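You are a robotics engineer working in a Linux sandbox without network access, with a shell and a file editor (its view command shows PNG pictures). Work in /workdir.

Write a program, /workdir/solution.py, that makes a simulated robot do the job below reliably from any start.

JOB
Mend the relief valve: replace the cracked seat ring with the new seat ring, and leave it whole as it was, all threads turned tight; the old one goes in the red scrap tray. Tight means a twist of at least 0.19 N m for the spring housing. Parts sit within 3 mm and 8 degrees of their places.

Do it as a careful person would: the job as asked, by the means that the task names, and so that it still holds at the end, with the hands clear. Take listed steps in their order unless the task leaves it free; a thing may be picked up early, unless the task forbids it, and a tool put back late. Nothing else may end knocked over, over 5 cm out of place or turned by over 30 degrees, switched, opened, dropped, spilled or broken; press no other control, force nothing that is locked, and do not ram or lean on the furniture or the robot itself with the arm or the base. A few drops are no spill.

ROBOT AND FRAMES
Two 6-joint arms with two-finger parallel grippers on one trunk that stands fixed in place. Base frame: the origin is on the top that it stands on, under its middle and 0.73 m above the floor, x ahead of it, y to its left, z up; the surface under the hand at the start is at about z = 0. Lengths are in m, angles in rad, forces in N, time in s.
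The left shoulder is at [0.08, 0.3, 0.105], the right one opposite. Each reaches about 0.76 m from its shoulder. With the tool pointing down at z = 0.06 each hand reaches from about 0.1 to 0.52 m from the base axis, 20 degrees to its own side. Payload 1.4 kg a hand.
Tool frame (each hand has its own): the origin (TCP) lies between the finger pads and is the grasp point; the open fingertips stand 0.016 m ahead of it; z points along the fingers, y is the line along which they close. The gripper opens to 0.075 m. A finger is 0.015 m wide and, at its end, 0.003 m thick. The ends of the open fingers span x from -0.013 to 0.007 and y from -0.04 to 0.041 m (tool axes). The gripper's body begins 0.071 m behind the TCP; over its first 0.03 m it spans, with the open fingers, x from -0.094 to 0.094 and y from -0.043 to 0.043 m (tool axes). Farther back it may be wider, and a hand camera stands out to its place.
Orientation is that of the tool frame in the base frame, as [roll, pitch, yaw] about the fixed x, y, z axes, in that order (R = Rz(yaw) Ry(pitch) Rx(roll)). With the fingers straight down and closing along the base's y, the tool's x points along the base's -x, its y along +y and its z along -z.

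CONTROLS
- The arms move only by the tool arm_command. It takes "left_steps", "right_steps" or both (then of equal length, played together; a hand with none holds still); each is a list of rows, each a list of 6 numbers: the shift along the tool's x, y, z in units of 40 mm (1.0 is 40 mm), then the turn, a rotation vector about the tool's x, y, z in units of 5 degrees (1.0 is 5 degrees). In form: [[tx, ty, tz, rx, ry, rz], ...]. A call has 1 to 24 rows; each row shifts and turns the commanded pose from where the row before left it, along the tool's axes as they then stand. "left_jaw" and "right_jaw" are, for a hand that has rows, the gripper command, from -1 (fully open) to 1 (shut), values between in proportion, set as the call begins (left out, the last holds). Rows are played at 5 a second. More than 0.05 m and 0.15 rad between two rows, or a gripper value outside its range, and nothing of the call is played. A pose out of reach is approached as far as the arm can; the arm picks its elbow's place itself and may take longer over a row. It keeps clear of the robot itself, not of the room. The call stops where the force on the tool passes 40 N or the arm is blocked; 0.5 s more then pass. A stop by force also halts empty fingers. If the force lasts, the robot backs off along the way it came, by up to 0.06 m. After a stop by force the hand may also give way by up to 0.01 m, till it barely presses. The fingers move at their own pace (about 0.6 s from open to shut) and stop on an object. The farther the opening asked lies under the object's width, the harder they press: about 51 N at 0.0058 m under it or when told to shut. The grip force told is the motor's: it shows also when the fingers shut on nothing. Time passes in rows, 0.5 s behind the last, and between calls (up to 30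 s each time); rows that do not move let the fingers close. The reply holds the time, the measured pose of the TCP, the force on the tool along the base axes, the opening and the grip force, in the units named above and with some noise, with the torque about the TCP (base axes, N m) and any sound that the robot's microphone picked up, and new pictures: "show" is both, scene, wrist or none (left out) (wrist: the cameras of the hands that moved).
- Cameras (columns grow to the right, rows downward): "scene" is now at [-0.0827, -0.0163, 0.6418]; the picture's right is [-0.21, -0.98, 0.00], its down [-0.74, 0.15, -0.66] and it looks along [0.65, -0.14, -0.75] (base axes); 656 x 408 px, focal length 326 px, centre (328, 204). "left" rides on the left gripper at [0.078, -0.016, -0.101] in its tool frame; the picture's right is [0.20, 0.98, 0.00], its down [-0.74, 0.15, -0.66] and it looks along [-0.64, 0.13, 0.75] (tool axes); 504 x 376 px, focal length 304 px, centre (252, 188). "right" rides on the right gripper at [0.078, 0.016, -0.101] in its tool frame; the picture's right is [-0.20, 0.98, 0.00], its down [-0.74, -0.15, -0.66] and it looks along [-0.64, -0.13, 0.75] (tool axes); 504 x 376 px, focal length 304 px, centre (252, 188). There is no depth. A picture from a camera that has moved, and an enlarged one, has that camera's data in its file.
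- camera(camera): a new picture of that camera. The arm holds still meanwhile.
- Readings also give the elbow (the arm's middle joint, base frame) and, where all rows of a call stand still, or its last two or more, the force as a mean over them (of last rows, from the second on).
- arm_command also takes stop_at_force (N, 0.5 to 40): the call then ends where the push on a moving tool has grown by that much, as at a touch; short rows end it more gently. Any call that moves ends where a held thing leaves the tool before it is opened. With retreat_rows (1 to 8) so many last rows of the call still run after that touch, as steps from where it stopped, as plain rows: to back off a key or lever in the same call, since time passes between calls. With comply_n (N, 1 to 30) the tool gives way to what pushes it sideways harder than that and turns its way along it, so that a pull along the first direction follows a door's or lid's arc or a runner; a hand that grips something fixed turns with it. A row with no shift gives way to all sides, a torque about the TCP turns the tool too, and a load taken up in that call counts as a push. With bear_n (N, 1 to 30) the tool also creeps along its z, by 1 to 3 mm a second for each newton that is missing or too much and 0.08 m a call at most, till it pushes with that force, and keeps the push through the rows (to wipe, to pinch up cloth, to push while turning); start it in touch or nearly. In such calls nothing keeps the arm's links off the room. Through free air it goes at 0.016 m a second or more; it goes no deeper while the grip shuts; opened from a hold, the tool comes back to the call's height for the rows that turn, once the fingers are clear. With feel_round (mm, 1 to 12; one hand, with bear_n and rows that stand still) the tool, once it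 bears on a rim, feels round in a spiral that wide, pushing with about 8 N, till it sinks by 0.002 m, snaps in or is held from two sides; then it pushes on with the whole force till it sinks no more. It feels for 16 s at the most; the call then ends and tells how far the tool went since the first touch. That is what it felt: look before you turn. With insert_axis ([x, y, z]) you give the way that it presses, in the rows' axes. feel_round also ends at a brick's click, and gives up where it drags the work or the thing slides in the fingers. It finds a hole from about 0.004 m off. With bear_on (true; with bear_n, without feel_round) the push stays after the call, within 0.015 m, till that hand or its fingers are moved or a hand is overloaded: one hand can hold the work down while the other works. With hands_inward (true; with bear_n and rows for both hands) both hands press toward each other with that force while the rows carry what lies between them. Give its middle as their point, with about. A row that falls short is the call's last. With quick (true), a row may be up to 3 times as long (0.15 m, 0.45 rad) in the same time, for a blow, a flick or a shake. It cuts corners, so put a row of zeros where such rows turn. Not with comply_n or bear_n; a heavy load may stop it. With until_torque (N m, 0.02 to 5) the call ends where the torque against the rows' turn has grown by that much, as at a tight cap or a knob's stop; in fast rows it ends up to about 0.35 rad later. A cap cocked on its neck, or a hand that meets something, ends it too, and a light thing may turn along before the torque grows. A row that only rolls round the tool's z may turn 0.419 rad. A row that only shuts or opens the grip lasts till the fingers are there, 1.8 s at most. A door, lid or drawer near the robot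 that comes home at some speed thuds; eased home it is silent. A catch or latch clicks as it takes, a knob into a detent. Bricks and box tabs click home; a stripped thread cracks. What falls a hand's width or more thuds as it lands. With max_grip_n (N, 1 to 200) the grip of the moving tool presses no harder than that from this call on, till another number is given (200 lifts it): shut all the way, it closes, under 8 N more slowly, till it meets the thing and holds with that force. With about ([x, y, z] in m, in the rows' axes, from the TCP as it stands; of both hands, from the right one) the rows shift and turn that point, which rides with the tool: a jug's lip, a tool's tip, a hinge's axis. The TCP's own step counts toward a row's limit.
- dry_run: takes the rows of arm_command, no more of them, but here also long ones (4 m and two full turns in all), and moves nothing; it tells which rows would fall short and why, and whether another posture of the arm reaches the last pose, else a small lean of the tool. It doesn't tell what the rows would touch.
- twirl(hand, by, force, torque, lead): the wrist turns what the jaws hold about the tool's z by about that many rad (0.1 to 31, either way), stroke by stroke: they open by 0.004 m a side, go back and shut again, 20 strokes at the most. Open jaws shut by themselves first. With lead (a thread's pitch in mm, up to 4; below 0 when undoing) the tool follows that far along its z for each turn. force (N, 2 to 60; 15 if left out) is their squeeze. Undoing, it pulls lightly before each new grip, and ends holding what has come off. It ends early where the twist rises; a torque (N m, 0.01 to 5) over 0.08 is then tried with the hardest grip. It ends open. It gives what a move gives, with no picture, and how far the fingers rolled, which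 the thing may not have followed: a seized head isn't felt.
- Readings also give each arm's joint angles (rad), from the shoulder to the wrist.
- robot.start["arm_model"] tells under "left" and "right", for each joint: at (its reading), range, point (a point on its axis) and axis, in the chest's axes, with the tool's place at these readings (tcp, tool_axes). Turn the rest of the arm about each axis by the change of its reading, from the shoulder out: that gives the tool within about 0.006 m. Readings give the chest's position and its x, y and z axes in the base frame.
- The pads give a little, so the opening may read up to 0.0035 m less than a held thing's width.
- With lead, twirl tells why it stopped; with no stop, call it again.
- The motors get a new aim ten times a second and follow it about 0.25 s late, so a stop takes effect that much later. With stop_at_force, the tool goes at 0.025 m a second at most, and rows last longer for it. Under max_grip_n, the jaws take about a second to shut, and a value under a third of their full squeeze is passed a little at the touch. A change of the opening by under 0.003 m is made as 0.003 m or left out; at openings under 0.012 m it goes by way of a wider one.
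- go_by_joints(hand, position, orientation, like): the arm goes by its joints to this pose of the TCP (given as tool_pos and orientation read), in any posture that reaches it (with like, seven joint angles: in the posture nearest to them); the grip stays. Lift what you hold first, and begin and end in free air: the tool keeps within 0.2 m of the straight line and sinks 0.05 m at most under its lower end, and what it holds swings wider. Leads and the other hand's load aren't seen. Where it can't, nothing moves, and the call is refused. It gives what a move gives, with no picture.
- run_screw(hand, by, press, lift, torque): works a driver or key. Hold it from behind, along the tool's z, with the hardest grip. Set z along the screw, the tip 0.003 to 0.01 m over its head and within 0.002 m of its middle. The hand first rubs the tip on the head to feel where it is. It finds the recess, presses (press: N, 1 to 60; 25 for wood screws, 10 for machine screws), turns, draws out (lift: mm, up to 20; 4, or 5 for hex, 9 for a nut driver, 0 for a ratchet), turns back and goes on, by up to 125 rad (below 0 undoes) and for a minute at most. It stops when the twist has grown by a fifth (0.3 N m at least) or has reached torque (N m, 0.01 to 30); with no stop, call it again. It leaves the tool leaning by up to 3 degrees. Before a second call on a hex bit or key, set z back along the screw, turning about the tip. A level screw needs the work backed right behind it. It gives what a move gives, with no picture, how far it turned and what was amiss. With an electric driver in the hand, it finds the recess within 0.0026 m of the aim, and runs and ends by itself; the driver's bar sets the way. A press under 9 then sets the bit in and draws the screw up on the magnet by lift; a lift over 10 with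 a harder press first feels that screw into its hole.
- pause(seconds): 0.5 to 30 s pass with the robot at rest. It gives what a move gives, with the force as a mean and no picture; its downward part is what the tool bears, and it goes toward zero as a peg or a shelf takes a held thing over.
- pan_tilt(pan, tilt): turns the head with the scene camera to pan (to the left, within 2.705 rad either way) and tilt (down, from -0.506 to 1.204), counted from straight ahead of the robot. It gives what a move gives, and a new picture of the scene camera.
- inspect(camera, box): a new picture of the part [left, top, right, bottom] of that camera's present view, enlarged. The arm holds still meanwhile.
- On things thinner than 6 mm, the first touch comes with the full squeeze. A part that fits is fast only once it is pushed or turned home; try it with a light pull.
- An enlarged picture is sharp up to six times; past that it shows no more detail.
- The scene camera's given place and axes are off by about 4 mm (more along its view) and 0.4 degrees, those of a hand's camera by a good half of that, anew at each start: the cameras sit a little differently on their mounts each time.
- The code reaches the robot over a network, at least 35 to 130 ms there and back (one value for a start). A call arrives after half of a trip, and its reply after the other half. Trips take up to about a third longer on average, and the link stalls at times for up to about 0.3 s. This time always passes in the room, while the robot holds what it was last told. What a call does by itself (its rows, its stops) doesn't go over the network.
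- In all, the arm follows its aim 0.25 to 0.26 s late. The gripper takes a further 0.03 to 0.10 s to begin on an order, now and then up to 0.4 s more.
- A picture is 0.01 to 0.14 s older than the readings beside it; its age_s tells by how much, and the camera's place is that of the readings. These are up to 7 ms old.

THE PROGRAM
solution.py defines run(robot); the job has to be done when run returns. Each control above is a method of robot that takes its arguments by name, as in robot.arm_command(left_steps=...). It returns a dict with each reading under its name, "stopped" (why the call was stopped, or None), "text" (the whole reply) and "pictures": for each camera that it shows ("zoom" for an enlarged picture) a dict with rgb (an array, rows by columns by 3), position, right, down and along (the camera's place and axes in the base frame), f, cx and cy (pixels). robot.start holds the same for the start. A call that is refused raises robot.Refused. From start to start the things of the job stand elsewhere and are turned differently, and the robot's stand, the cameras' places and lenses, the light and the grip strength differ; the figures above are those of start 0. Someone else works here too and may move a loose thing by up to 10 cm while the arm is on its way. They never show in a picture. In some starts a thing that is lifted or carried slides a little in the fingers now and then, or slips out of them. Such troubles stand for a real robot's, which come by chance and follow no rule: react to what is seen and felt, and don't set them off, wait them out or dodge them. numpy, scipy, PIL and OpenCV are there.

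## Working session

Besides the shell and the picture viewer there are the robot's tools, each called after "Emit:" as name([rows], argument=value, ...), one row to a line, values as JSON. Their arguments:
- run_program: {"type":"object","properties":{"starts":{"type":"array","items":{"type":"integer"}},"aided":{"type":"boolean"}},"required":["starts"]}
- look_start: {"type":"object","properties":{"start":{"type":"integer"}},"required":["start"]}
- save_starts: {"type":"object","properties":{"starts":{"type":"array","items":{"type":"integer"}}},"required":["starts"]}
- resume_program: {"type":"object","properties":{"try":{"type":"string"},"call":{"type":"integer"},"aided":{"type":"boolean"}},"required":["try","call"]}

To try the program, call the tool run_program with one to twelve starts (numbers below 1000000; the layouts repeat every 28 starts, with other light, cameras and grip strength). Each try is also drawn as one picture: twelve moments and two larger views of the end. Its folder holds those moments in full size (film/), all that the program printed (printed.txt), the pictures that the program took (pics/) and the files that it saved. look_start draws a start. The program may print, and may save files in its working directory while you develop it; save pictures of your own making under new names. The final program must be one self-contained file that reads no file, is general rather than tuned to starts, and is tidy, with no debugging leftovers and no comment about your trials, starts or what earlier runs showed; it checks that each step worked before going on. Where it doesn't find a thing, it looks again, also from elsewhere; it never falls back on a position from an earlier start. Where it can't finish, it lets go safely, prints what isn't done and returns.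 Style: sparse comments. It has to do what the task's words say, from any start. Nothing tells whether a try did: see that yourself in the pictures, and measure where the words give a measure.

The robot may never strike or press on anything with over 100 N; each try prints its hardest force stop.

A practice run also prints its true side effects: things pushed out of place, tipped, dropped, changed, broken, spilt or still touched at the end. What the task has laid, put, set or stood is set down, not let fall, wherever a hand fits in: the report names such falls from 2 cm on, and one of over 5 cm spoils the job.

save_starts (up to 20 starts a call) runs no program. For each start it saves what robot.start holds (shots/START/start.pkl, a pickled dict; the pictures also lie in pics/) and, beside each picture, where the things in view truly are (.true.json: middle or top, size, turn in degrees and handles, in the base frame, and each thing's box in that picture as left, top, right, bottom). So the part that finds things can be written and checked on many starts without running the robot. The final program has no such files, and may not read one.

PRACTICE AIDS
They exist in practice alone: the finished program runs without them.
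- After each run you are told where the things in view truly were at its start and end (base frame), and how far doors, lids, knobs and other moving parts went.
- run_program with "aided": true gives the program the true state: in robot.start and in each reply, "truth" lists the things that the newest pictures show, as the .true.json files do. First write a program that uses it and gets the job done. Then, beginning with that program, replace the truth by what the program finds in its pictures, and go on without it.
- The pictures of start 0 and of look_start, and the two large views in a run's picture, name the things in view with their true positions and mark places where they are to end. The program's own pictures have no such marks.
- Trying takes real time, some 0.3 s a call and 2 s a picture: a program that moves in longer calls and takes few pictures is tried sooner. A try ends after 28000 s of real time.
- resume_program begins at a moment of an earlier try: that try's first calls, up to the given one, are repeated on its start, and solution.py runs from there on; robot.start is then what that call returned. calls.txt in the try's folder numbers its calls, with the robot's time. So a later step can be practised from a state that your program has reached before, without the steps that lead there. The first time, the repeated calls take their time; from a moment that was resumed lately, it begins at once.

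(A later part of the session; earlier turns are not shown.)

```bash
cd /workdir && sed -n 640,1010p solution.py
```

```text
    def springs(self):
        return self.peaks(self.share(self.flat(self.blue, 0.035), 0, 0.014), 0.3, 0.005)

    def tray(self):
        red = self.flat(self.red, 0.035) * self.flat(self.red, 0.002)
        evidence = red - np.maximum(self.flat(self.mat, 0.035), self.flat(self.mat, 0.002))
        grid, best = np.stack(np.mgrid[-42:43, -42:43], -1) * self.CELL, (0.25, None)
        for yaw in np.arange(18) * np.pi / 18:
            kernel = (np.abs(grid @ rot(yaw * UP)[:2, :2]) < [0.065, 0.05]).all(-1).astype(np.float32)
            score = cv2.filter2D(evidence, -1, kernel / kernel.sum())
            if score.max() > best[0]:
                best = score.max(), frame([*self.PLACES[score > score.max() - 0.005].mean(0), 0], rot(yaw * UP))
        return best[1]


# z: its foot on the valve; colour: shows `patch` above its foot; at: the tool's point that goes `hold` above its foot
Part = namedtuple("Part", "name shape z height colour patch at hold lean opening width play force weight")
CASE = Part("spring housing", HOUSING, THREAD_START, 0.093, "brass", 0.06,
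            (-0.002, 0, 0), 0.08, 0.45, 0.075, 0.044, 0.0025, 35, 3.0)
POPPET = Part("poppet and spring", STACK, SEAT_TOP, 0.063, "black", 0.052,
              (-0.002, 0, 0.0056), 0.0042, 0.6, 0.05, 0.027, 0.0012, 18, 1.0)
OLD = Part("cracked seat ring", OLD_RING, SEAT, 0.012, "brown", 0.009,
           (0, 0, 0.012), 0.0078, 0.3, 0.042, 0.0241, 0.0018, 18, 0.0)
NEW = OLD._replace(name="new seat ring", shape=NEW_RING, colour="pale")
PITCH = 0.0015 / (2 * np.pi)
SNUG, TIGHT = 0.2, 0.55
# Down over the poppet's tip, its disc and the thread: the foot's height, the drop to it and how true the aim has to be
HOUSING_STAGES = (0.124, 0.016, 0.0018), (0.076, 0.017, 0.0012), (THREAD_START + 0.001, 0.013, 0.0009)


class Slipped(Trouble):
    pass


def grasp(part, foot, heading, lean):
    return tool(foot + part.hold * UP, heading, lean, part.at)


def backed(T, by):
    return T @ frame([0, 0, -by])


def fallen(part):
    if part is CASE:
        return part._replace(shape=TOPPLED, at=(-0.002, 0, 0.004), hold=0.074, opening=0.06, force=50)
    return part._replace(shape=part.shape.either_way(part.height), hold=part.height / 2)


def tipped(part, middle, yaw, rise=0.0, gap=0.0):
    """Pose of a part with its middle over a place, and its axis rising from the table by an angle."""
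    R = rot(yaw * UP) @ rot([0, np.pi / 2 - rise, 0])
    return frame([*(middle[:2] - part.height / 2 * R[:2, 2]), gap + part.width / 2 * np.cos(rise)], R)


def coloured(view, part, pose):
    """Whether the part's colour shows where it should; for the poppet, that of the button on top of its spring."""
    patch = around(pose, 0.01, part.patch - 0.002, part.patch + 0.002)
    pixels = np.clip(view.project(patch), 0, view.size - 1).astype(int)
    return getattr(Bench(view), part.colour)[pixels[:, 1], pixels[:, 0]].mean() > 0.3


def best_fit(view, shape, poses, spread):
    return max((fit(view, shape, pose, spread)[:2] for pose in poses), key=lambda found: found[1])


def hand_spheres(hand, T, opening):
    finger = np.array([[0, 1.5, 11, 4], [-3, 4, 0, 8], [-9, 8, -22, 16], [-12, 13, -50, 26]]) / 1000
    finger[:, 1] += opening / 2
    body = [[0, 0, -105, 43], [-60, 0, -105, 36], *product((-75, 75), (-25, 25), [-86], [25])]
    wrist = [[0, 0, -170, 45], [-83, 0, -166, 50], [-44, 0, -240, 45]]
    spheres = np.vstack([finger * [1, -1, 1, 1], finger, np.array(body + wrist) / 1000, [*hand.camera[:3, 3], 0.025]])
    return apply(T, spheres[:, :3]), spheres[:, 3]


def lowest(hand, T):
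    centres, radii = hand_spheres(hand, T, 0)
    return (centres[:, 2] - radii).min()


class Repair:
    def __init__(self, robot):
        self.robot = robot
        self.hands = [Hand(robot, "left"), Hand(robot, "right")]
        self.fitted, self.parked, self.ring, self.handled = [OLD, POPPET, CASE], None, None, set()
        self.foot, self.thread, self.held_back = SHOULDER, 5.05 * 2 * np.pi, False
        self.label, self.recess = 0.0, 0.0

    # Seeing

    def corrected(self, view):
        view.pose = view.pose @ frame([0, 0, self.recess])
        return view

    def scene(self, points=None):
        return self.corrected(take(self.robot, "scene", self.lens, points))

    def turn_head(self, pan, tilt):
        self.lens = self.corrected(View(self.robot.pan_tilt(pan=pan, tilt=tilt)["pictures"]["scene"]))

    def at_valve(self, z):
        return self.valve[:3, 3] + z * UP

    @property
    def valve_top(self):
        return max([SEAT + 0.005] + [part.z + part.height for part in self.fitted])

    def gazes(self):
        """Directions for the head, and the same again with the hands lifted aside."""
        directions = (0.1, 0.95), (0.5, 0.9), (-0.4, 0.9), (0.1, 0.6)
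        yield from directions
        for hand in self.hands:
            aside = hand.reachable(turned(raised(hand.pose, 0.05), 0.25 * np.sign(hand.base[1]), hand.base))
            self.go(hand, raised(hand.pose, 0.03), aside)
        yield from directions

    def find_valve(self):
        """Finds the valve; its size in the picture tells how far the head's camera is off along its view."""
        for self.gaze in self.gazes():
            self.turn_head(*self.gaze)
            for spot in Bench(self.lens).housings(SHOULDER):
                spot = raised(spot, -SHOULDER)
                view = self.scene(around(spot, 0.095, 0, 0.13))
                guesses = [spot @ frame([0, 0, 0], rot(yaw * UP)) for yaw in np.arange(4) * np.pi / 4]
                pose, support = best_fit(view, CLOSED, guesses, loose(0.008, 0, 0.25))
                if support > 0.7:
                    self.recess = -pose[2, 3] / view.pose[2, 2]
                    self.valve = nudged(pose, self.recess * view.pose[:3, 2])
                    off = np.abs((Bench.PLACES - self.valve[:2, 3]) @ pose[:2, :2])
                    self.plate = (off < PLATE_HALF[:2]).all(-1)
                    self.bare_plate = self.plate & (off > [0.026, 0.045]).any(-1)
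                    self.main, self.helper = sorted(self.hands, key=lambda hand: norm(hand.base - pose[:2, 3]))
                    return
        raise Trouble("the valve is not in sight")

    def cameras(self):
        """The head's camera, then the main hand's from several places, then the head's turned aside."""
        yield self.scene
        hand = self.main
        for swing in (0, -0.6, 0.6, -1.2):
            bearing = hand.bearing(self.at_valve(0)) - swing * np.sign(hand.base[1])
            goal = tool([*hand.base + 0.23 * toward(bearing), 0.17], bearing, 0.15)
            if self.room(hand, goal) > 0.01:
                self.travel(hand, goal, jaw=0.075)
                yield hand.look
        self.stand_by(hand)
        for pan in (-0.6, 0.6):
            self.turn_head(self.gaze[0] + pan, 1.1)
            yield self.scene

    def spots(self, bench, part):
        """Where a view suggests that the part stands, and where it may lie on its side."""
        if part is CASE:
            return bench.housings(0), bench.labels()
        if part is POPPET:
            return bench.springs(), ()
        colour, valve = getattr(bench, part.colour), shape_blocker(BOSS.topped(OLD_RING, SEAT), self.valve)
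        on_plate, on_table = ([spot for spot in spots if not valve(apply(spot, [0.009 * UP]), bench.view.eye)]
                              for spots in (bench.rings(colour, ~colour, PLATE, self.plate),
                                            bench.rings(colour, bench.mat)))
        return (on_plate + on_table, on_table) if part.name in self.handled else (on_table, ())

    def find(self, part, cameras):
        """Where the part stands or lies, or None."""
        for camera in cameras:
            standing, lying = self.spots(Bench(camera()), part)
            for spot in standing:
                view = camera(around(spot, 0.035, 0, part.height))
                pose, support, _ = fit(view, part.shape, spot, loose([0.004, 0.004, 0.001]))
                if support > 0.62 and coloured(view, part, pose):
                    return frame([*pose[:2, 3], spot[2, 3]])
            for spot in lying:
                guesses = [tipped(part, spot[:3, 3], yaw) for yaw in np.arange(12) * np.pi / 6]
                view = camera(around(spot, 0.025 + part.height / 2, 0, part.width))
                spread = loose(part.width * np.array([0.18, 0.18, 0.11]), 0.1, 0.2)
                pose, support = best_fit(view, fallen(part).shape, guesses, spread)
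                if support > 0.68 and coloured(view, part, pose):
                    return pose

    def survey(self, part=None, pose=None):
        """Maps how far each place is from things on the table, leaving out one that is to be picked up."""
        self.turn_head(*self.gaze)
        bench = Bench(self.lens)
        free = bench.flat(bench.mat, 0) > 0.5
        if part:
            cells, behind = np.pad(Bench.PLACES.reshape(-1, 2), ((0, 0), (0, 1))), shape_blocker(part.shape, pose)
            covered = behind(cells, bench.view.eye) | behind(cells, pose[:3, 3] + UP)
            free |= distance_transform_edt(~covered.reshape(free.shape)) * Bench.CELL < 0.008
        on_plate = part is not None and pose[2, 3] == PLATE
        free[self.plate] = (bench.flat(bench.brass, PLATE)[self.plate] < 0.5) & on_plate
        free = cv2.morphologyEx(free.astype(np.uint8), cv2.MORPH_CLOSE, np.ones((3, 3)))
        sheets = cv2.morphologyEx((bench.flat(bench.pale, 0) > 0.5).astype(np.uint8), cv2.MORPH_OPEN, np.ones((14, 14)))
        ahead = Bench.PLACES[..., 0] > self.valve[0, 3] + 0.05
        layers = [(free | self.bare_plate | (bench.flat(bench.mat, z) > 0.5), z + 0.014) for z in (0.012, 0.026)]
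        self.gaps = [(distance_transform_edt(layer) * Bench.CELL, top)
                     for layer, top in ((free, 0.012), *layers, (~ahead | (sheets == 0), 0.2))]

    def stacked(self):
        return [shape_blocker(part.shape, frame(self.at_valve(part.z))) for part in self.fitted]

    def blockers(self):
        """What may hide the valve's body from a camera."""
        return self.stacked() + [shape_blocker(hand.part.shape, hand.carried) for hand in self.hands if hand.part]

    def screens(self, part):
        """What may hide a part on the table from a camera."""
        parked = [] if self.parked is None or part.name == CASE.name else [shape_blocker(HOUSING, self.parked)]
        return [shape_blocker(BOSS, self.valve), *self.stacked(), *parked]

    def sight_boss(self, hand):
        hand.sight(hand.look(around(self.valve, 0.05, 0.01, 0.085)), BOSS, self.valve, self.blockers())

    def see_held(self, hand, shift=0.002, tilt=0.04):
        """Finds how the part lies between the fingers, also if it has slid or swung."""
        pose, part, axes = hand.carried, hand.part, np.kron(np.eye(2), hand.pose[:3, :3])
        view = hand.look(around(pose, 0.03, -0.02, part.height + 0.005))
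        blockers = hand.fingers() + (self.screens(part) if pose[2, 3] < 0.04 else [])
        seen, support, _ = fit(view, part.shape, pose, axes * [shift, 0.0005, shift, 0.008, tilt, 0.008], blockers)
        if support < 0.7:
            spread = axes * [0.005, 0.001, 0.007, 0.01, 0.15, 0.01]
            slid, better, _ = fit(view, part.shape, raised(pose, -0.008), spread, blockers)
            if better > support + 0.12:
                seen, support = slid, better
        if support > 0.5:
            hand.held = inv(hand.pose) @ seen
        return support

    def see_seated(self, hand, part):
        """How far the part is off its place on the valve; None if it is not there, or not whole."""
        place = frame(self.at_valve(part.z))
        view = hand.look(around(self.valve, 0.05, 0.01, part.z + part.height))
        hand.sight(view, BOSS, self.valve, [*self.blockers(), shape_blocker(part.shape, place)])
        seen, support, _ = fit(view, part.shape, place, loose(0.002, 0.05), hand.fingers())
        if support > 0.45 and coloured(view, part, seen):
            return twist(place, seen)

    # Planning and moving

    def room(self, hand, T, opening=0.075, skip=(), sinking=0.0):
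        """Least distance between the hand at a pose and anything else, also with the other hand sinking past it."""
        centres, radii = hand_spheres(hand, T, opening)
        cells = np.clip((centres[:, :2] - Bench.CORNER) / Bench.CELL, 0, np.array(self.plate.shape) - 1).astype(int)
        columns = [(gap[cells[:, 0], cells[:, 1]], top) for gap, top in self.gaps]
        posts = [((0, 0), 0.05, 0.15), ((-0.1, 0), 0.05, 0.6)]
        for base in (other.base for other in self.hands):
            posts += [(base, 0.06, 0.3), (base + [0, 0.07], 0.04, 0.06), (base - [0, 0.07], 0.04, 0.06)]
        if "valve" not in skip:
            posts.append((self.valve[:2, 3], 0.024, self.valve_top))
        if self.parked is not None and CASE.name not in skip:
            posts.append((self.parked[:2, 3], 0.024, CASE.height))
        columns += [(np.maximum(norm(centres[:, :2] - at, axis=1) - radius, 0), top) for at, radius, top in posts]
        other = self.hands[hand is self.hands[0]]
        beside, sizes = hand_spheres(other, other.pose, other.opening)
        apart = centres[:, None] - beside
        apart[..., 2] -= np.clip(apart[..., 2], -sinking, 0)
        return min(*((np.hypot(gap, np.maximum(centres[:, 2] - top, 0)) - radii).min() for gap, top in columns),
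                   (norm(apart, axis=-1) - sizes - radii[:, None]).min() - 0.03,
                   (centres[8:, 2] - radii[8:]).min())

    def merit(self, hand, poses, **room):
        """How far a run of poses keeps from joint limits and obstacles: 1 will do, 3 is ample."""
        merit, q = 3, None
        for T in poses:
            q, margin = hand.solve(T, q)
            merit = min(merit, margin / 0.05, margin / 0.005, self.room(hand, T, **room) / 0.008)
            if merit < -1.6:
                break
        return merit

    def choose(self, hand, point, lean, poses, leans=(0,), turn=0.0, drawback=lambda T: 0.0, **room):
        """The best heading and lean for a set of poses at a point, and their merit."""
        best = (-np.inf,)
        for change, swing in product(leans, np.linspace(-1.6, 1.6, 17)):
            heading = hand.bearing(point) + swing
            run = poses(heading, lean + change)
            cost = 0.25 * abs(swing - turn) + abs(change) + drawback(run[0])
            if 3 - cost >= best[0]:
                merit = self.merit(hand, run, **room)
                best = max(best, (merit - cost, merit, heading, lean + change))
        return best[2], best[3], best[1]

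    def free_places(self, hand, near):
        """Places to set a part down, out of the way of the valve, the arms and the new ring, with their scores."""
        places = Bench.PLACES[::5, ::5].reshape(-1, 2)
        gap = np.minimum(self.gaps[0][0][::5, ::5].ravel(), 0.07)
        centre = self.valve[:2, 3]
        keep_off = [(centre + 0.13 * (other.base - centre) / norm(other.base - centre), 0.085) for other in self.hands]
        for at, distance in keep_off + [(centre, 0.14)] + ([] if self.ring is None else [(self.ring[:2, 3], 0.12)]):
            gap = np.minimum(gap, norm(places - at, axis=1) - distance + 0.07)
        reach = norm(places - hand.base, axis=1)
        score = gap - 0.1 * norm(places - near[:2], axis=1) - np.abs(reach - np.clip(reach, 0.27, 0.42))
        for _ in range(6):
            i = score.argmax()
            yield np.r_[places[i], 0], score[i]
            score = np.where(norm(places - places[i], axis=1) < 0.04, -np.inf, score)

    def check(self, hand):
        """Looks into a stop or a change of the grip; tells whether the last move ran to its end."""
        stopped = hand.reply["stopped"]
        if stopped and not (hand.part and "left the tool" in stopped):
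            raise Trouble(f"the {hand.name} arm was stopped: {stopped}")
        if hand.part and (stopped or not hand.holds()):
            hand.jaws(0, hand.part.force)
            self.confirm(hand)
        return not stopped

    def confirm(self, hand):
        """Sees that the part is still held. The poppet has to be held by its disc, or it falls from the spring."""
        part, before = hand.part, hand.held
        if hand.opening > part.width - 0.006:
            support = self.see_held(hand)
            if part is not POPPET or support > 0.65 and hand.holds() and norm(twist(before, hand.held)[:3]) < 0.005:
                return
        hand.held = before
        raise Slipped(f"the {part.name} slipped out of the fingers")

    def go(self, hand, *goals, **options):
        for goal in goals:
            for _ in range(3):
                hand.move(goal, **options)
                if self.check(hand):
                    break

    def clear_height(self, hand):
        return max(self.valve_top, 0.11) + 0.03 + (max(hand.part.hold - 0.005, 0) if hand.part else 0)

    def travel(self, hand, goal, **options):
        rises = [(T, self.clear_height(hand) - 0.014 - lowest(hand, T)) for T in (hand.pose, goal)]
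        self.go(hand, *(hand.reachable(raised(T, rise)) for T, rise in rises if rise > 0.01), goal, **options)
        if hand.adrift:
            hand.set_aim()

    def stand_by(self, hand, lean=0.45):
        outward = np.sign(hand.base[1])
        bearing = outward * max(outward * hand.bearing(self.at_valve(0)) + 0.95, 0)
        self.travel(hand, tool([*hand.base + 0.3 * toward(bearing), self.clear_height(hand)], bearing, lean))

    def prepare(self):
        self.find_valve()
        for hand in self.hands:
            if not hand.find_fingers():
                self.stand_by(hand, 0.2)
                hand.find_fingers()
            self.stand_by(hand)
        self.survey()
        self.ring = self.find(NEW, [self.scene])
        self.calibrate(self.helper, (0.0, 0.4))
        self.stand_by(self.helper)
        self.calibrate(self.main, (-0.7, 0.7, 0.0))
        self.plan_strokes()

    def calibrate(self, hand, turns):
        def poses(heading, lean):
            return [tool(self.at_valve(0.02), heading, lean, (-0.05, 0, 0.19))]
        seen = 0
        for turn in (*turns, -0.4, 1.0):
            heading, lean, _ = self.choose(hand, self.at_valve(0), 0.35, poses, (0, -0.2, 0.2, 0.35), turn)
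            self.travel(hand, poses(heading, lean)[0])
            view = hand.look(around(self.valve, 0.085, 0, 0.11))
            if hand.sight(view, CLOSED, self.valve):
                seen, self.label = seen + 1, self.label + label(view, raised(self.valve, SHOULDER))
            if seen == len(turns):
                return
        if not seen:
            raise Trouble(f"the {hand.name} camera does not find the valve")

    # Taking and letting go

    def grip(self, hand, part, pose):
        hand.rest()
        hand.jaws(0, part.force)
        hand.part, hand.held = part, inv(hand.pose) @ pose
```

```bash
cd /workdir && sed -n 1005,1566p solution.py
```

```text
    # Taking and letting go

    def grip(self, hand, part, pose):
        hand.rest()
        hand.jaws(0, part.force)
        hand.part, hand.held = part, inv(hand.pose) @ pose
        hand.held[1, 3] = 0
        self.handled.add(part.name)

    def lift(self, hand):
        """Lifts the gripped part a little; if it does not come along as it was taken, it is let go where it lay."""
        self.see_held(hand, 0.001, 0.03)
        aside, _, ahead = apply(hand.held, hand.part.hold * UP) - hand.part.at
        self.held_back = False
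        if hand.holds() and max(abs(aside), ahead) < 0.005:
            start, taken, lay = hand.pose, hand.held, hand.carried
            hand.load = hand.part.weight
            if not hand.move(hand.reachable(raised(start, 0.014)), step=0.003) or not hand.holds():
                hand.jaws(0, hand.part.force)
            self.see_held(hand)
            risen, slid = hand.carried[2, 3] - lay[2, 3], twist(taken, hand.held)
            steady = norm(slid[:3]) < 0.003 + 0.1 * hand.part.hold and norm(slid[3:]) < 0.15
            if hand.holds() and risen > 0.004 and steady:
                return True
            self.held_back = hand.pose[2, 3] - start[2, 3] < 0.008
            if hand.opening > 0.015:
                hand.move(raised(hand.pose, -risen if hand.holds() else start[2, 3] - hand.pose[2, 3]), step=0.003)
        self.release(hand)
        return False

    def release(self, hand, back=0.045):
        opening, hand.part, hand.load = hand.part.opening, None, 0.0
        hand.rest()
        hand.jaws(opening)
        if back:
            self.go(hand, backed(hand.pose, back), step=0.012)

    def touch_down(self, hand, goal, farther=0.0):
        """Lowers the hand from just over the goal till what it holds is borne."""
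        for depth in np.arange(0.007, 0.014 + farther, 0.006):
            self.go(hand, raised(goal, -depth), step=0.004)
            if hand.pose[2, 3] > goal[2, 3] - depth + 0.0035:
                break

    def close_in(self, hand, part, pose, goal):
        """Takes a part off the table, steering by the hand's camera; tells whether it came up."""
        self.travel(hand, backed(goal, 0.07), jaw=part.opening)
        for stage, doubt in enumerate((0.004, 0.002, 0.0015)):
            view = hand.look(around(pose, 0.025 + 3 * doubt, 0, part.height))
            spread = loose(doubt, 8 * doubt, 15 * doubt) if pose[2, 2] < 0.5 else loose([doubt, doubt, 0.0015])
            seen, support, knowledge = fit(view, part.shape, pose, spread, hand.fingers() + self.screens(part))
            if stage and knowledge is None:
                seen = pose
            elif support < (0.38 if stage else 0.5):
                self.go(hand, backed(hand.pose, 0.02 * stage))
                return False
            pose, goal = seen, seen @ inv(pose) @ goal
            if stage < 2:
                self.go(hand, backed(goal, 0.028 * (1 - stage)), step=0.01)
        hand.inch(part.at, apply(goal, part.at), 0.0006 + 0.01 * part.hold)
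        self.grip(hand, part, pose)
        return self.lift(hand)

    def pick_up(self, hand, part, turn):
        pose = self.find(part, self.cameras())
        if pose is None:
            raise Trouble(f"the {part.name} cannot be found")
        self.stand_by(hand)
        self.survey(part, pose)
        if pose[2, 2] < 0.5:
            self.stand_up(part, pose)
            return False
        if part is CASE:
            self.parked = pose

        def poses(heading, lean):
            T = grasp(part, pose[:3, 3], heading, lean)
            return [T, backed(T, 0.028), backed(T, 0.07), raised(T, 0.05 + part.hold)]

        def unseen(T):
            outline = around(pose, part.width / 2, 0, part.height)
            return np.any([screen(outline, (T @ hand.camera)[:3, 3]) for screen in self.screens(part)], 0).mean()
        lean, leans = (self.lean, (0,)) if part is CASE else (part.lean, (0, 0.15, -0.15, 0.3, 0.42))
        heading, lean, _ = self.choose(hand, pose[:3, 3], lean, poses, leans, turn, unseen,
                                       opening=part.opening, skip=[part.name])
        return self.close_in(hand, part, pose, poses(heading, lean)[0])

    def tipping_ways(self, part, pose, rise, least):
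        """Hands, grips and ways that take a fallen part to a free place and raise its axis by an angle."""
        middle, yaw = apply(pose, part.height / 2 * UP), np.arctan2(pose[1, 2], pose[0, 2])
        flat, options = tipped(part, middle, yaw), []
        hands = [hand for hand in self.hands if not hand.part]
        for slant, hand, side in product((0.68, 0.5) if rise else (0.5, 0.25, 0, -0.35, 0.68), hands, (1, -1)):
            goal = pose @ inv(flat) @ tool(apply(flat, part.hold * UP), yaw + np.pi * (side > 0), side * slant, part.at)
            if self.merit(hand, [goal, backed(goal, 0.035), backed(goal, 0.07)], opening=part.opening) > least:
                places = self.free_places(hand, middle if rise else self.at_valve(0))
                for (spot, score), turn in product(places, np.arange(-8, 9) / 3):
                    askew = abs(np.arccos(np.cos(yaw + turn - hand.bearing(spot))) - 2.3)
                    awkward = 0 if rise else askew + 4 * abs(norm(spot[:2] - hand.base) - 0.33)
                    options.append((0.1 * abs(turn) - 40 * score + awkward, hand, goal, spot, turn))
        for _, hand, goal, spot, turn in sorted(options, key=lambda option: option[0]):
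            way = [tipped(part, middle + share * (spot - middle), yaw + share * turn, share * rise, 0.04)
                   for share in np.linspace(0, 1, 9)]
            way.append(tipped(part, spot, yaw + turn, rise))
            ends = np.vstack([apply(place, [[0, 0, 0], [0, 0, part.height]]) for place in way[2:]])
            if (norm(ends[:, :2] - self.valve[:2, 3], axis=1).min() > 0.05
                    and self.merit(hand, way[::-1] @ inv(pose) @ goal, opening=part.opening) > least):
                yield hand, goal, way

    def plan_righting(self, part, pose):
        """A way to stand a fallen part up, or else to lay it so that there is one. A ring tips the last bit itself."""
        full = np.pi / 2 if part.height > part.width else 1.0
        for least, rise in ((1.2, full), (0.3, full), (1.2, 0), (0.3, 0), *product((-0.6, -1.6), (full, 0))):
            for hand, goal, way in islice(self.tipping_ways(part, pose, rise, least), 0, 24, 4):
                if rise or any(self.tipping_ways(part, way[-1], full, max(least, -0.6))):
                    return hand, goal, way
        raise Trouble(f"the {part.name} lies where no hand can take it")

    def stand_up(self, part, pose):
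        self.parked = None if part is CASE else self.parked
        hand, goal, way = self.plan_righting(fallen(part), pose)
        with suppress(Slipped):
            if self.close_in(hand, fallen(part), pose, goal):
                for T in way[:-1] @ inv(hand.held):
                    self.go(hand, T, step=0.012)
                    self.see_held(hand)
                for gap in (0.02, 0.008):
                    self.go(hand, self.laid(hand, raised(way[-1], gap)), step=0.008)
                    self.see_held(hand)
                self.touch_down(hand, self.laid(hand, way[-1]))
        if hand.part:
            self.release(hand)
        self.stand_by(hand)

    def take_from_valve(self, hand, part):
        foot = self.at_valve(part.z)

        def poses(heading, lean):
            T = grasp(part, foot, heading, lean)
            return [T, raised(T, 0.035), backed(T, 0.05)]
        self.survey()
        heading, lean, _ = self.choose(hand, foot, part.lean, poses, (0, 0.15, -0.15), opening=0.05, skip=["valve"])
        goal, _, before = poses(heading, lean)
        self.travel(hand, before, jaw=0.05)
        if part is POPPET and self.see_seated(hand, part) is None:
            self.fitted.remove(part)
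            return False
        for stop in (raised(goal, 0.004), goal):
            self.sight_boss(hand)
            self.go(hand, stop)
        hand.inch(part.at, foot + part.hold * UP, 0.0006)
        for rise in (0.0025, 0.0035, 0.0035):
            self.grip(hand, part, frame(foot))
            if hand.opening < part.width + part.play:
                break
            self.release(hand, back=0)
            hand.sink(part.at, -rise)
        else:
            return False
        if hand.opening < 0.018:
            self.fitted.remove(part)
        self.sight_boss(hand)
        hand.held = inv(hand.pose) @ frame(foot)
        return self.lift(hand)

    def fetch(self, hand, part):
        for turn in (0, 0, -0.8, 0.8, 0, -1.4, 1.4, 0):
            if part not in self.fitted:
                self.stand_by(hand)
                if self.pick_up(hand, part, turn):
                    self.parked = None if part is CASE else self.parked
                    return
            elif self.unscrew(hand) if part is CASE else self.take_from_valve(hand, part):
                self.fitted.remove(part)
                return
        raise Trouble(f"the {part.name} cannot be got hold of")

    def may_be_on_valve(self, part):
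        if part is not CASE:
            return part is POPPET or self.find(part, [self.scene]) is None
        guesses = [frame(self.at_valve(z)) for z in (THREAD_START, 0.068, 0.082)]
        view = self.scene(around(self.valve, 0.05, 0.03, 0.19))
        seen, support = best_fit(view, HOUSING, guesses, loose([0.002, 0.002, 0.004], 0.04))
        self.foot = seen[2, 3] if seen[2, 3] > THREAD_START + 0.003 else THREAD_START
        return support > 0.6

    def put_back(self, hand):
        """Lowers what is left of the poppet's stack in the fingers, onto the rest if that is on the valve."""
        hand.part, miss = POPPET._replace(width=hand.opening), self.at_valve(self.valve_top) - hand.carried[:3, 3]
        with suppress(Slipped):
            if norm(miss[:2]) < 0.02:
                self.touch_down(hand, nudged(hand.pose, miss * [1, 1, 0]), max(-miss[2], 0))
            else:
                self.set_down(hand)

    def transfer(self, hand, part, put, arrived=lambda: False):
        """Puts a part where it belongs; if it is lost on the way, it is sought and taken again."""
        for _ in range(6):
            if hand.part is not part:
                self.fetch(hand, part)
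            try:
                return put(hand)
            except Slipped as slip:
                print(slip)
            if hand.part is POPPET and hand.opening > 0.015:
                self.put_back(hand)
            if hand.part:
                self.release(hand, back=0)
            self.fitted.append(part)
            self.go(hand, hand.reachable(raised(hand.pose, 0.025)))
            for arm in (hand, self.helper) if part is CASE else (hand,):
                self.stand_by(arm)
            if not self.may_be_on_valve(part):
                self.fitted.remove(part)
            if arrived():
                return
        raise Trouble(f"the {part.name} keeps slipping")

    def centre(self, hand, point, gap, within, observe):
        """Brings the held part to where the shoulder alone would lower it by the gap onto a point."""
        for _ in range(4):
            observe(hand)
            at = hand.held[:3, 3]
            slope = hand.point_slopes(at)[:, 1]
            target = point + gap * slope / slope[2]
            if norm((hand.carried[:3, 3] - target)[:2]) < within:
                break
            hand.inch(at, target, 0.6 * within)
            self.check(hand)

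    def let_down(self, hand, foot, gap, within, observe):
        """Lowers the held part's foot to a point of the valve's axis.

        Where it catches, aims to the other side, then farther and nearer, which a camera tells least well.
        """
        watcher = self.helper if hand.part is CASE else hand
        farther, correction = (foot - watcher.lens.eye) * [0.008, 0.008, 0], np.zeros(3)
        for attempt, depth in enumerate((0, 0, 1, -1, 2, -2, 0, 1, -1, 2, -2)):
            aim = foot + depth * farther + correction
            q = hand.solve(self.upright(hand, aim), hand.q)[0]
            q[1] += (gap + 0.003 * (attempt > 0)) / hand.point_slopes(hand.held[:3, 3])[2, 1]
            self.go(hand, hand.forward(q)[0], step=0.006)
            if hand.adrift:
                hand.set_aim()
            self.centre(hand, aim, gap, within, observe)
            misses = []
            for lower in (hand.sink, hand.stir):
                lower(hand.held[:3, 3], hand.carried[2, 3] - foot[2] + 0.005)
                self.check(hand)
                observe(hand)
                misses.append(hand.carried[:3, 3] - foot)
                if misses[-1][2] < 0.002:
                    return
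            aside = misses[0] * [1, 1, 0] - depth * farther
            correction -= aside * min(0.4 + 0.0006 / norm(aside), 0.002 / norm(aside))
        raise Trouble(f"the {hand.part.name} does not go into its place")

    # The spring housing

    def on_housing(self, foot, heading):
        return grasp(CASE, self.at_valve(foot), heading, self.lean)

    def plan_strokes(self):
        """Finds the lean and the range of headings over which the main hand can turn the housing."""
        hand = self.main

        def poses(heading, lean):
            return [grasp(CASE, self.at_valve(z), heading, lean) for z in (SHOULDER, 0.15)]
        self.middle, self.lean, _ = self.choose(hand, self.at_valve(0), CASE.lean, poses, (0, 0.1, 0.2), skip=["valve"])
        self.sweep = []
        for way in (-1, 1):
            heading, q = self.middle, None
            for _ in range(32):
                T = self.on_housing(THREAD_START, heading + way * 0.05)
                q, margin = hand.solve(T, q)
                if margin < 0.09 or self.room(hand, T, skip=["valve"]) < 0.01:
                    break
                heading += way * 0.05
            self.sweep.append(heading)

    def swing(self, hand, heading, rise=0.0, turn=0.13, **options):
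        """Swings the hand round the valve's axis; tells whether the twist stopped it."""
        shares = np.linspace(0, 1, int(abs(heading - self.heading) / turn) + 2)[1:]
        goals = [self.on_housing(self.foot + rise * s, self.heading + (heading - self.heading) * s) for s in shares]
        hand.move(*goals, turn=1.0, **options)
        stopped, axis = hand.reply["stopped"] or "", hand.pose[:3, 1]
        if stopped and "torque" not in stopped and "left the tool" not in stopped:
            raise Trouble(f"the {hand.name} arm was stopped: {stopped}")
        self.heading = self.middle + (np.arctan2(-axis[0], axis[1]) - self.middle + np.pi) % (2 * np.pi) - np.pi
        return "torque" in stopped

    def take_hold(self, hand, heading):
        hand.jaws(CASE.opening)
        self.swing(hand, heading)
        hand.settle(self.on_housing(self.foot, heading), 0.002)

    def foot_after(self, turn):
        return np.clip(self.foot + PITCH * turn, SHOULDER, THREAD_START)

    def stroke(self, hand, start, end, force, **options):
        """One turn of the housing along its thread; tells whether the twist stopped it."""
        self.take_hold(hand, start)
        hand.jaws(0, force)
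        if abs(hand.opening - CASE.width) > 0.004:
            raise Trouble("the fingers miss the spring housing")
        resisted = self.swing(hand, end, self.foot_after(end - start) - self.foot, **options)
        self.foot = self.foot_after(self.heading - start)
        if hand.opening < CASE.width - 0.01:
            hand.jaws(CASE.opening)
            self.reach_housing(hand)
        return resisted

    def reach_housing(self, hand):
        self.heading = self.middle
        goal = self.on_housing(self.foot, self.middle)
        self.travel(hand, backed(goal, 0.05), jaw=CASE.opening)
        hand.sight(hand.look(around(self.valve, 0.08, 0, 0.14)), BODY.topped(HOUSING, self.foot), self.valve)
        self.go(hand, goal)

    def unscrew(self, hand):
        low, high = self.sweep
        self.reach_housing(hand)
        while self.thread > 0.1:
            self.stroke(hand, low, min(high, low + self.thread), CASE.force)
            self.thread -= min(high - low, self.thread)
        self.take_hold(hand, self.middle)
        self.grip(hand, CASE, frame(self.at_valve(self.foot)))
        lifted = self.lift(hand)
        self.thread = high - low if self.held_back and self.foot <= THREAD_START else 0.0
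        return lifted

    def laid(self, hand, place):
        """The tool pose that brings the held part's foot and axis to those of a place, with the least roll."""
        axes = hand.carried[:3, :3]
        return frame(place[:3, 3], rot(np.cross(axes[:, 2], place[:3, 2])) @ axes) @ inv(hand.held)

    def upright(self, hand, foot):
        return self.laid(hand, frame(foot))

    def set_down(self, hand):
        """Stands the held part on a free place of the table, and tells where."""
        part = hand.part

        def poses(heading, lean):
            return [grasp(part, spot + z * UP, heading, lean) for z in (0, 0.13)]
        options = []
        for spot, score in self.free_places(hand, self.at_valve(0)):
            heading, _, merit = self.choose(hand, spot, hand.lean, poses)
            options.append((score + 0.015 * merit, spot, heading))
        _, spot, heading = max(options, key=lambda option: option[0])
        self.travel(hand, grasp(part, spot + 0.03 * UP, heading, hand.lean))
        self.see_held(hand)
        self.go(hand, self.upright(hand, spot + 0.008 * UP), step=0.008)
        self.touch_down(hand, self.upright(hand, spot))
        place = frame(hand.carried[:3, 3] * [1, 1, 0])
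        self.release(hand)
        return place

    def draw_off(self, hand):
        """Raises the housing along the valve's axis till it is clear of the poppet's tip."""
        for foot in (0.085, 0.115, 0.15):
            if foot > hand.carried[2, 3]:
                self.go(hand, self.upright(hand, self.at_valve(foot)), step=0.008)
        self.see_held(hand)
        if hand.carried[2, 3] < 0.146:
            self.go(hand, hand.reachable(self.upright(hand, self.at_valve(0.152))), step=0.008)

    def park_housing(self, hand):
        if norm(hand.carried[:2, 3] - self.valve[:2, 3]) < 0.02:
            self.draw_off(hand)
        place = self.set_down(hand)
        view = hand.look(around(place, 0.04, 0, 0.1))
        self.parked, support, _ = fit(view, HOUSING, place, loose(0.003), hand.fingers())
        if support < 0.55:
            raise Slipped("the spring housing does not stand where it was set down")
        self.stand_by(hand)

    def watch_housing(self, hand):
        """Finds the held housing with the helper's camera, measured from the valve."""
        watcher, pose = self.helper, hand.carried
        watcher.sight(watcher.look(around(self.valve, 0.065, 0, 0.06)), BOSS, self.valve, self.blockers())
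        view = watcher.look(around(pose, 0.026, -0.003, 0.064))
        for spread in (loose([0.002, 0.002, 0.004], 0.015), loose(0.006, 0.06)):
            seen, support, _ = fit(view, HOUSING, pose, spread, hand.fingers() + watcher.fingers())
            if support > 0.65:
                hand.held = inv(hand.pose) @ seen
                return

    def hold_over_valve(self, hand, heading):
        above = self.on_housing(0.16, heading)
        self.go(hand, hand.reachable(raised(above, max(0.16 - apply(above, hand.held[:3, 3])[2], 0))))
        self.see_held(hand)

    def label_error(self, hand):
        """How far the held housing has to turn to face as it did at first."""
        seen = label(hand.look(around(hand.carried, 0.03, 0.02, 0.06)), hand.carried)
        return np.radians(max(range(-90, 90), key=lambda degrees: (np.roll(seen, degrees, 1) * self.label).sum()))

    def put_housing_on(self, hand):
        watcher = self.helper

        def poses(heading, lean):
            return [tool(self.at_valve(0.08), heading, lean, (-0.106, 0, 0.118))]
        self.go(hand, hand.reachable(raised(hand.pose, self.clear_height(hand) - hand.pose[2, 3])))
        self.see_held(hand)
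        self.hold_over_valve(hand, self.middle)
        self.hold_over_valve(hand, self.middle + np.clip(self.label_error(hand), -0.7, 0.7))
        heading, lean, _ = self.choose(watcher, self.at_valve(0), 0.6, poses, (0, 0.1, -0.1), sinking=0.17)
        self.travel(watcher, poses(heading, lean)[0], jaw=0.075)
        self.watch_housing(hand)
        for foot, gap, within in HOUSING_STAGES:
            self.let_down(hand, self.at_valve(foot), gap, within, self.watch_housing)
        self.release(hand, back=0)
        self.fitted.append(CASE)
        self.foot = THREAD_START
        self.stand_by(watcher)

    def tighten(self, hand):
        """Turns the housing slowly and hard; tells whether it stands up to the full twist twice running."""
        start = self.middle + 0.3
        return all(self.stroke(hand, start, start - 0.6, 45, turn=0.02, until_torque=TIGHT) for _ in range(2))

    def screw_on(self):
        hand, (low, high) = self.main, self.sweep
        self.reach_housing(hand)
        for _ in range(int(6 * 2 * np.pi / (high - low)) + 2):
            if self.stroke(hand, high, low, 15, until_torque=SNUG) and self.tighten(hand):
                break
        else:
            raise Trouble("the spring housing does not come tight")
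        hand.jaws(CASE.opening)
        self.go(hand, backed(hand.pose, 0.06))
        self.stand_by(hand)
        view = self.scene(around(self.valve, 0.095, 0, 0.15))
        body = fit(view, BODY, self.valve, loose(0.001))[0]
        seen, support, _ = fit(view, HOUSING, raised(body, SHOULDER + 0.002), loose([0, 0, 0.003]))
        if support > 0.6 and seen[2, 3] - body[2, 3] > SHOULDER + 0.003:
            raise Trouble("the spring housing has stuck before it was home")

    # The inner parts

    def hold_poppet(self, hand):
        self.go(hand, raised(hand.pose, 0.03), step=0.008)
        self.confirm(hand)
        self.stand_by(hand, hand.lean)

    def ring_in_tray(self):
        bench = Bench(self.scene())
        tray = bench.tray()
        for spot in bench.rings(~bench.red, bench.red, 0.004):
            if tray is not None and (np.abs(apply(inv(tray), spot[:3, 3]))[:2] < [0.06, 0.045]).all():
                return True
        return False

    def find_tray(self):
        for pan in (0, -0.6, 0.6):
            self.turn_head(self.gaze[0] + pan, self.gaze[1])
            tray = Bench(self.lens).tray()
            if tray is not None:
                self.turn_head(*self.gaze)
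                return tray[:3, 3]
        raise Trouble("the red scrap tray is not in sight")

    def scrap(self, hand):
        def poses(heading, lean):
            return [grasp(OLD, self.tray + z * UP, heading, lean) for z in (0.047, 0.072)]
        for _ in range(3):
            heading, lean, _ = self.choose(hand, self.tray, OLD.lean, poses, (0, 0.15, 0.3), opening=OLD.opening)
            self.travel(hand, poses(heading, lean)[1])
            seen = Bench(hand.look()).tray()
            if seen is not None and norm(seen[:3, 3] - self.tray) < 0.02:
                break
            self.stand_by(hand)
            self.tray = self.find_tray()
        else:
            self.travel(hand, poses(heading, lean)[1])
        goal = grasp(OLD, self.tray + 0.004 * UP, heading, lean)
        self.go(hand, raised(goal, 0.012))
        self.touch_down(hand, goal)
        self.release(hand, back=0)
        self.stand_by(hand)
        if not self.ring_in_tray() and self.find(OLD, [self.scene]) is not None:
            self.tray = self.find_tray()
            raise Slipped("the cracked seat ring lies beside the tray")

    def watch_seat(self, hand):
        self.sight_boss(hand)
        self.see_held(hand, 0.001, 0.02)

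    def seat(self, hand):
        """Sets the held part on the valve's axis, and sees that it stays there."""
        part, foot = hand.part, self.at_valve(hand.part.z)

        def poses(heading, lean):
            return [grasp(part, foot + z * UP, heading, lean) for z in (0.03, 0.005)]
        heading, lean, _ = self.choose(hand, foot, hand.lean, poses, opening=0.05, skip=["valve"])
        self.travel(hand, poses(heading, lean)[0])
        self.see_held(hand)
        self.sight_boss(hand)
        self.let_down(hand, foot, 0.0085, 0.0008, self.watch_seat)
        self.release(hand)
        miss = self.see_seated(hand, part)
        if miss is None or norm(miss[:3]) > 0.003 or norm(miss[3:]) > 0.14:
            raise Slipped(f"the {part.name} does not sit right")
        self.fitted.append(part)
        self.stand_by(hand)

    # The job

    def remove_housing(self):
        self.transfer(self.main, CASE, self.park_housing)

    def remove_poppet(self):
        self.transfer(self.helper, POPPET, self.hold_poppet)

    def scrap_old_ring(self):
        self.tray = self.find_tray()
        self.transfer(self.main, OLD, self.scrap, self.ring_in_tray)

    def fit_new_ring(self):
        self.transfer(self.main, NEW, self.seat)

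    def fit_poppet(self):
        self.transfer(self.helper, POPPET, self.seat)

    def fit_housing(self):
        self.transfer(self.main, CASE, self.put_housing_on, lambda: CASE in self.fitted and self.foot == THREAD_START)

    def give_up(self):
        """Sets down what the hands hold, and takes them clear."""
        for hand in (self.main, self.helper):
            with suppress(Trouble, self.robot.Refused):
                if hand.part:
                    self.set_down(hand)
            with suppress(Trouble, self.robot.Refused):
                hand.part, hand.load = None, 0.0
                hand.rest()
                hand.jaws(0.075)
                self.stand_by(hand)


STEPS = ((Repair.prepare, "find the valve"),
         (Repair.remove_housing, "take the spring housing off"),
         (Repair.remove_poppet, "lift the poppet and spring out"),
         (Repair.scrap_old_ring, "put the cracked seat ring in the scrap tray"),
         (Repair.fit_new_ring, "fit the new seat ring"),
         (Repair.fit_poppet, "put the poppet and spring back"),
         (Repair.fit_housing, "put the spring housing back"),
         (Repair.screw_on, "turn the spring housing tight"))


def run(robot):
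    repair = Repair(robot)
    for done, (step, _) in enumerate(STEPS):
        try:
            step(repair)
        except (Trouble, robot.Refused, np.linalg.LinAlgError) as trouble:
            if done:
                repair.give_up()
            print(f"Stopped: {trouble}. Not done: {'; '.join(text for _, text in STEPS[done:])}.")
            return
    print("The relief valve is mended.")
```

```bash
cd /workdir && cat build.py; ls -t runs | head -5; ls -t *.py tmp/*.py 2>/dev/null | head -12; cat sumup.sh; cat t_plan3.py | head -90
```

```text
import re,sys
out=[]
for f in ('motion.py','vision.py','job.py'):
    s=open(f).read()
    s=re.sub(r'^from (motion|vision) import \*\n+','',s,flags=re.M)
    s=''.join(l for l in s.splitlines(True) if not l.rstrip().endswith('#D'))
    out.append(s.strip('\n'))
open(sys.argv[1] if len(sys.argv)>1 else 'final.py','w').write('\n\n\n'.join(out)+'\n')
095_start4095
095_start4097
095_start4091
095_start4098
095_start4089
tmp/park3.py
tmp/park2.py
tmp/park.py
tmp/cl.py
tmp/seq.py
tmp/stack.py
solution.py
job.py
tmp/rel.py
tmp/new.py
tmp/stub_089.py
harness.py
#!/bin/bash
# one-glance summary of runs
for d in runs/$1*; do echo "## $d $(grep -a "] == " $d/log.txt | tail -1) $(tail -1 $d/log.txt)"; grep -a 'Trouble\|Error\|slipped\|slid back\|does not\|beside\|righting\|final foot\|down 0.0\|in tray F\|SOUND\|STOP' $d/log.txt | grep -av 'torque grew\|^    \|^  File' | cut -c1-130; done
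import harness,job,numpy as np,sys,importlib.util
from job import *
spec=importlib.util.spec_from_file_location('oldjob','old/v063/job.py');oj=importlib.util.module_from_spec(spec);spec.loader.exec_module(oj)
job.print=oj.print=lambda *a:None
d=sys.argv[1];J,_=harness.load(d,'scrap_old_ring');J.fitted=[];hand=J.main;g=np.random.default_rng(0);out=[];n=0
while n<40:
    c=np.r_[J.valve[:2,3]+g.uniform(0.075,0.24)*toward(g.uniform(0,6.28)),0]
    cell=((c[:2]-Bench.CORNER)/Bench.CELL).astype(int)
    if J.gaps[0][0][cell[0],cell[1]]<0.025 or c[0]>0.48 or min(norm(c[:2]-h.base) for h in J.hands)<0.15: continue
    n+=1;r=[]
    def poses(heading,lean):
        T=grasp(NEW,c,heading,lean);return [T,backed(T,0.028),backed(T,0.07),raised(T,0.058)]
    for cls in (oj.Repair,Repair):
        J.__class__=cls;hd,ln,m=J.choose(hand,c,NEW.lean,poses,(0,0.15,-0.15,0.3,0.42),opening=NEW.opening);r.append((hd-hand.bearing(c),ln,m))
    if r[1][2]<2 or abs(r[0][0]-r[1][0])>0.3: out.append('%s old %+.1f %.2f m%.1f new %+.1f %.2f m%.1f'%(c[:2].round(2),*r[0],*r[1]))
print(d,hand.name,'parked',J.parked[:2,3].round(2));print('\n'.join(out))
```

```bash
cd /workdir; cat tmp/park3.py; echo ------; cat tmp/park2.py; echo ------; cat tmp/cl.py; ls runs | tail -30
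```

```text
import sys,glob,os,numpy as np
sys.path.insert(0,'/workdir')
os.environ['OMP_NUM_THREADS']='1'
import harness,job
from job import *
from multiprocessing import Pool
job.print=lambda *a:None
def places(self,hand,near,extra):
    P=Bench.PLACES[::5, ::5].reshape(-1, 2)
    gap=np.minimum(self.gaps[0][0][::5, ::5].ravel(),0.07);c=self.valve[:2,3]
    K=[(c+0.13*(o.base-c)/norm(o.base-c),0.085) for o in self.hands]+[(c,0.14)]
    if self.ring is not None:
        r=self.ring[:2,3];K.append((r,0.12))
        if extra:
            st,*sides=[r-0.13*toward(hand.bearing(r)+w) for w in (0,-0.6,0.6)]
            K+=[(at,0.085) for at in sides if norm(st-c)<extra]
    for at,d in K: gap=np.minimum(gap,norm(P-at,axis=1)-d+0.07)
    reach=norm(P-hand.base,axis=1)
    s=gap-0.1*norm(P-near[:2],axis=1)-np.abs(reach-np.clip(reach,0.27,0.42))
    for _ in range(6):
        i=s.argmax();yield np.r_[P[i],0],s[i]
        s=np.where(norm(P-P[i],axis=1)<0.04,-np.inf,s)
def one(d):
    J,_=harness.load(d,'prepare');h=J.main
    if J.ring is None: return d,None
    out=[]
    for extra in (None,0.08):
        J.parked=None;J.fitted=[OLD,POPPET];O=[]
        for spot,s in places(J,h,J.at_valve(0),extra):
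            m=J.choose(h,spot,J.lean,lambda a,l:[grasp(CASE,spot+z*UP,a,l) for z in (0,0.13)])[2]
            O.append((s+0.015*m,spot,m))
        sc,spot,m=max(O,key=lambda o:o[0])
        far=[o[0] for o in O if norm(o[1]-spot)>0.12]
        J.parked=frame(spot);J.fitted=[]
        def poses(a,l):
            T=grasp(NEW,J.ring[:3,3],a,l);return [T,backed(T,0.028),backed(T,0.07),raised(T,0.058)]
        G=J.gaps;cell=Bench.PLACES-J.ring[:2,3];J.gaps=[(np.where(norm(cell,axis=-1)<0.04,np.maximum(g,0.03),g),t) for g,t in G]
        a,l,mr=J.choose(h,J.ring[:3,3],NEW.lean,poses,(0,0.15,-0.15,0.3,0.42),opening=NEW.opening);J.gaps=G
        cl=min((np.hypot(np.maximum(norm(c[:,:2]-spot[:2],axis=1)-0.024,0),np.maximum(c[:,2]-0.093,0))-r).min() for c,r in (hand_spheres(h,T,0.042) for T in poses(a,l)))
        free=G[0][0][tuple(((spot[:2]-Bench.CORNER)/Bench.CELL).astype(int))]
        out.append('(%.2f %5.2f) m%4.1f fr%3.0f cl%3.0f lead%3.0f'%(*spot[:2],m,free*1e3,cl*1e3,(sc-max(far))*1e3 if far else 99))
    return d,'ring %.2f %5.2f | '%tuple(J.ring[:2,3])+' | '.join(out)
D={}
for d in sorted(glob.glob('runs/0[789]*_start*')):
    if os.path.exists(d+'/cp_prepare.pkl') and d[-4:].isdigit(): D[int(d[-4:])%28]=d[5:]
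L=[D[k] for k in sorted(D)]+['078_start4013','075_start3509','079_start4025']
with Pool(6) as p:
    for d,s in p.imap(one,L): print(int(d[-4:])%28,d[-4:],s)
------
import sys,glob,os,numpy as np
sys.path.insert(0,'/workdir')
os.environ['OMP_NUM_THREADS']='1'
import harness,job
from job import *
from multiprocessing import Pool
job.print=lambda *a:None
def places(self,hand,near,extra):
    P=Bench.PLACES[::5, ::5].reshape(-1, 2)
    gap=np.minimum(self.gaps[0][0][::5, ::5].ravel(),0.07);c=self.valve[:2,3]
    K=[(c+0.13*(o.base-c)/norm(o.base-c),0.085) for o in self.hands]+[(c,0.14)]
    if self.ring is not None:
        r=self.ring[:2,3];K.append((r,0.12))
        if extra: K.append((r+extra[0]*(hand.base-r)/norm(hand.base-r),extra[1]))
    for at,d in K: gap=np.minimum(gap,norm(P-at,axis=1)-d+0.07)
    reach=norm(P-hand.base,axis=1)
    s=gap-0.1*norm(P-near[:2],axis=1)-np.abs(reach-np.clip(reach,0.27,0.42))
    for _ in range(6):
        i=s.argmax();yield np.r_[P[i],0],s[i]
        s=np.where(norm(P-P[i],axis=1)<0.04,-np.inf,s)
def one(d):
    J,_=harness.load(d,'prepare');h=J.main
    if J.ring is None: return d,None
    out=[]
    for extra in (None,(0.1,0.13),(0.09,0.15)):
        J.parked=None;J.fitted=[OLD,POPPET];O=[]
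        for spot,s in places(J,h,J.at_valve(0),extra):
            m=J.choose(h,spot,J.lean,lambda a,l:[grasp(CASE,spot+z*UP,a,l) for z in (0,0.13)])[2]
            O.append((s+0.015*m,spot,m))
        sc,spot,m=max(O,key=lambda o:o[0])
        far=[o[0] for o in O if norm(o[1]-spot)>0.12]
        J.parked=frame(spot);J.fitted=[]
        def poses(a,l):
            T=grasp(NEW,J.ring[:3,3],a,l);return [T,backed(T,0.028),backed(T,0.07),raised(T,0.058)]
        G=J.gaps;cell=Bench.PLACES-J.ring[:2,3];J.gaps=[(np.where(norm(cell,axis=-1)<0.04,np.maximum(g,0.03),g),t) for g,t in G]
        a,l,mr=J.choose(h,J.ring[:3,3],NEW.lean,poses,(0,0.15,-0.15,0.3,0.42),opening=NEW.opening);J.gaps=G
        cl=min((np.hypot(np.maximum(norm(c[:,:2]-spot[:2],axis=1)-0.024,0),np.maximum(c[:,2]-0.093,0))-r).min() for c,r in (hand_spheres(h,T,0.042) for T in poses(a,l)))
        free=G[0][0][tuple(((spot[:2]-Bench.CORNER)/Bench.CELL).astype(int))]
        out.append('(%.2f %5.2f) m%4.1f fr%3.0f cl%3.0f lead%3.0f'%(*spot[:2],m,free*1e3,cl*1e3,(sc-max(far))*1e3 if far else 99))
    return d,'ring %.2f %5.2f | '%tuple(J.ring[:2,3])+' | '.join(out)
D={}
for d in sorted(glob.glob('runs/0[789]*_start*')):
    if os.path.exists(d+'/cp_prepare.pkl') and d[-4:].isdigit(): D[int(d[-4:])%28]=d[5:]
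L=[D[k] for k in sorted(D)]+['078_start4013','075_start3509','079_start4025']
with Pool(6) as p:
    for d,s in p.imap(one,L): print(int(d[-4:])%28,d[-4:],s)
------
import sys,glob,json,numpy as np
sys.path.insert(0,'/workdir')
from job import *
from PIL import Image
np.set_printoptions(precision=3,suppress=True,linewidth=170)
d='runs/095_start4097/pics/'
def V(f):
    j=json.load(open(f));j['rgb']=np.array(Image.open(f.replace('.json','.png')).convert('RGB'));return View(j)
v=V(d+'206_scene.json');B=Bench(v)
H=[s for s in B.housings(0)];print([h[:3,3] for h in H]);H=H[0]
print('valve',[h[:3,3] for h in Bench(V(d+'001_scene.json')).housings(SHOULDER)][:1])
cam=frame([0.078,0.016,-0.101],Rotation.from_matrix(np.column_stack([[-0.2,0.98,0],[-0.74,-0.15,-0.66],[-0.64,-0.13,0.75]])).as_matrix())
class Hd: camera=cam
for f in sorted(glob.glob(d+'*.json')):
    k=int(f.split('/')[-1][:3])
    if not 204<=k<=262 or 'scene' in f: continue
    v=V(f)
    if v.eye[2]>0.5: continue
    T=v.pose@inv(cam);c,r=hand_spheres(Hd,T,0.042)
    g=np.hypot(np.maximum(norm(c[:,:2]-H[:2,3],axis=1)-0.022,0),np.maximum(c[:,2]-0.093,0))-r
    print(f[-14:-5],'tcp',T[:3,3],'z',T[:3,2],'eye',v.eye,'gap %.3f'%g.min(),g.argmin())
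093_start4103
093_start4104
093_start4105
093_start4106
093_start4107
093_start4108
094_start4076
094_start4077
094_start4078
094_start4079
094_start4080
094_start4081
094_start4082
094_start4083
094_start4084
094_start4085
094_start4086
094_start4087
095_start4088
095_start4089
095_start4090
095_start4091
095_start4092
095_start4093
095_start4094
095_start4095
095_start4096
095_start4097
095_start4098
095_start4099
```

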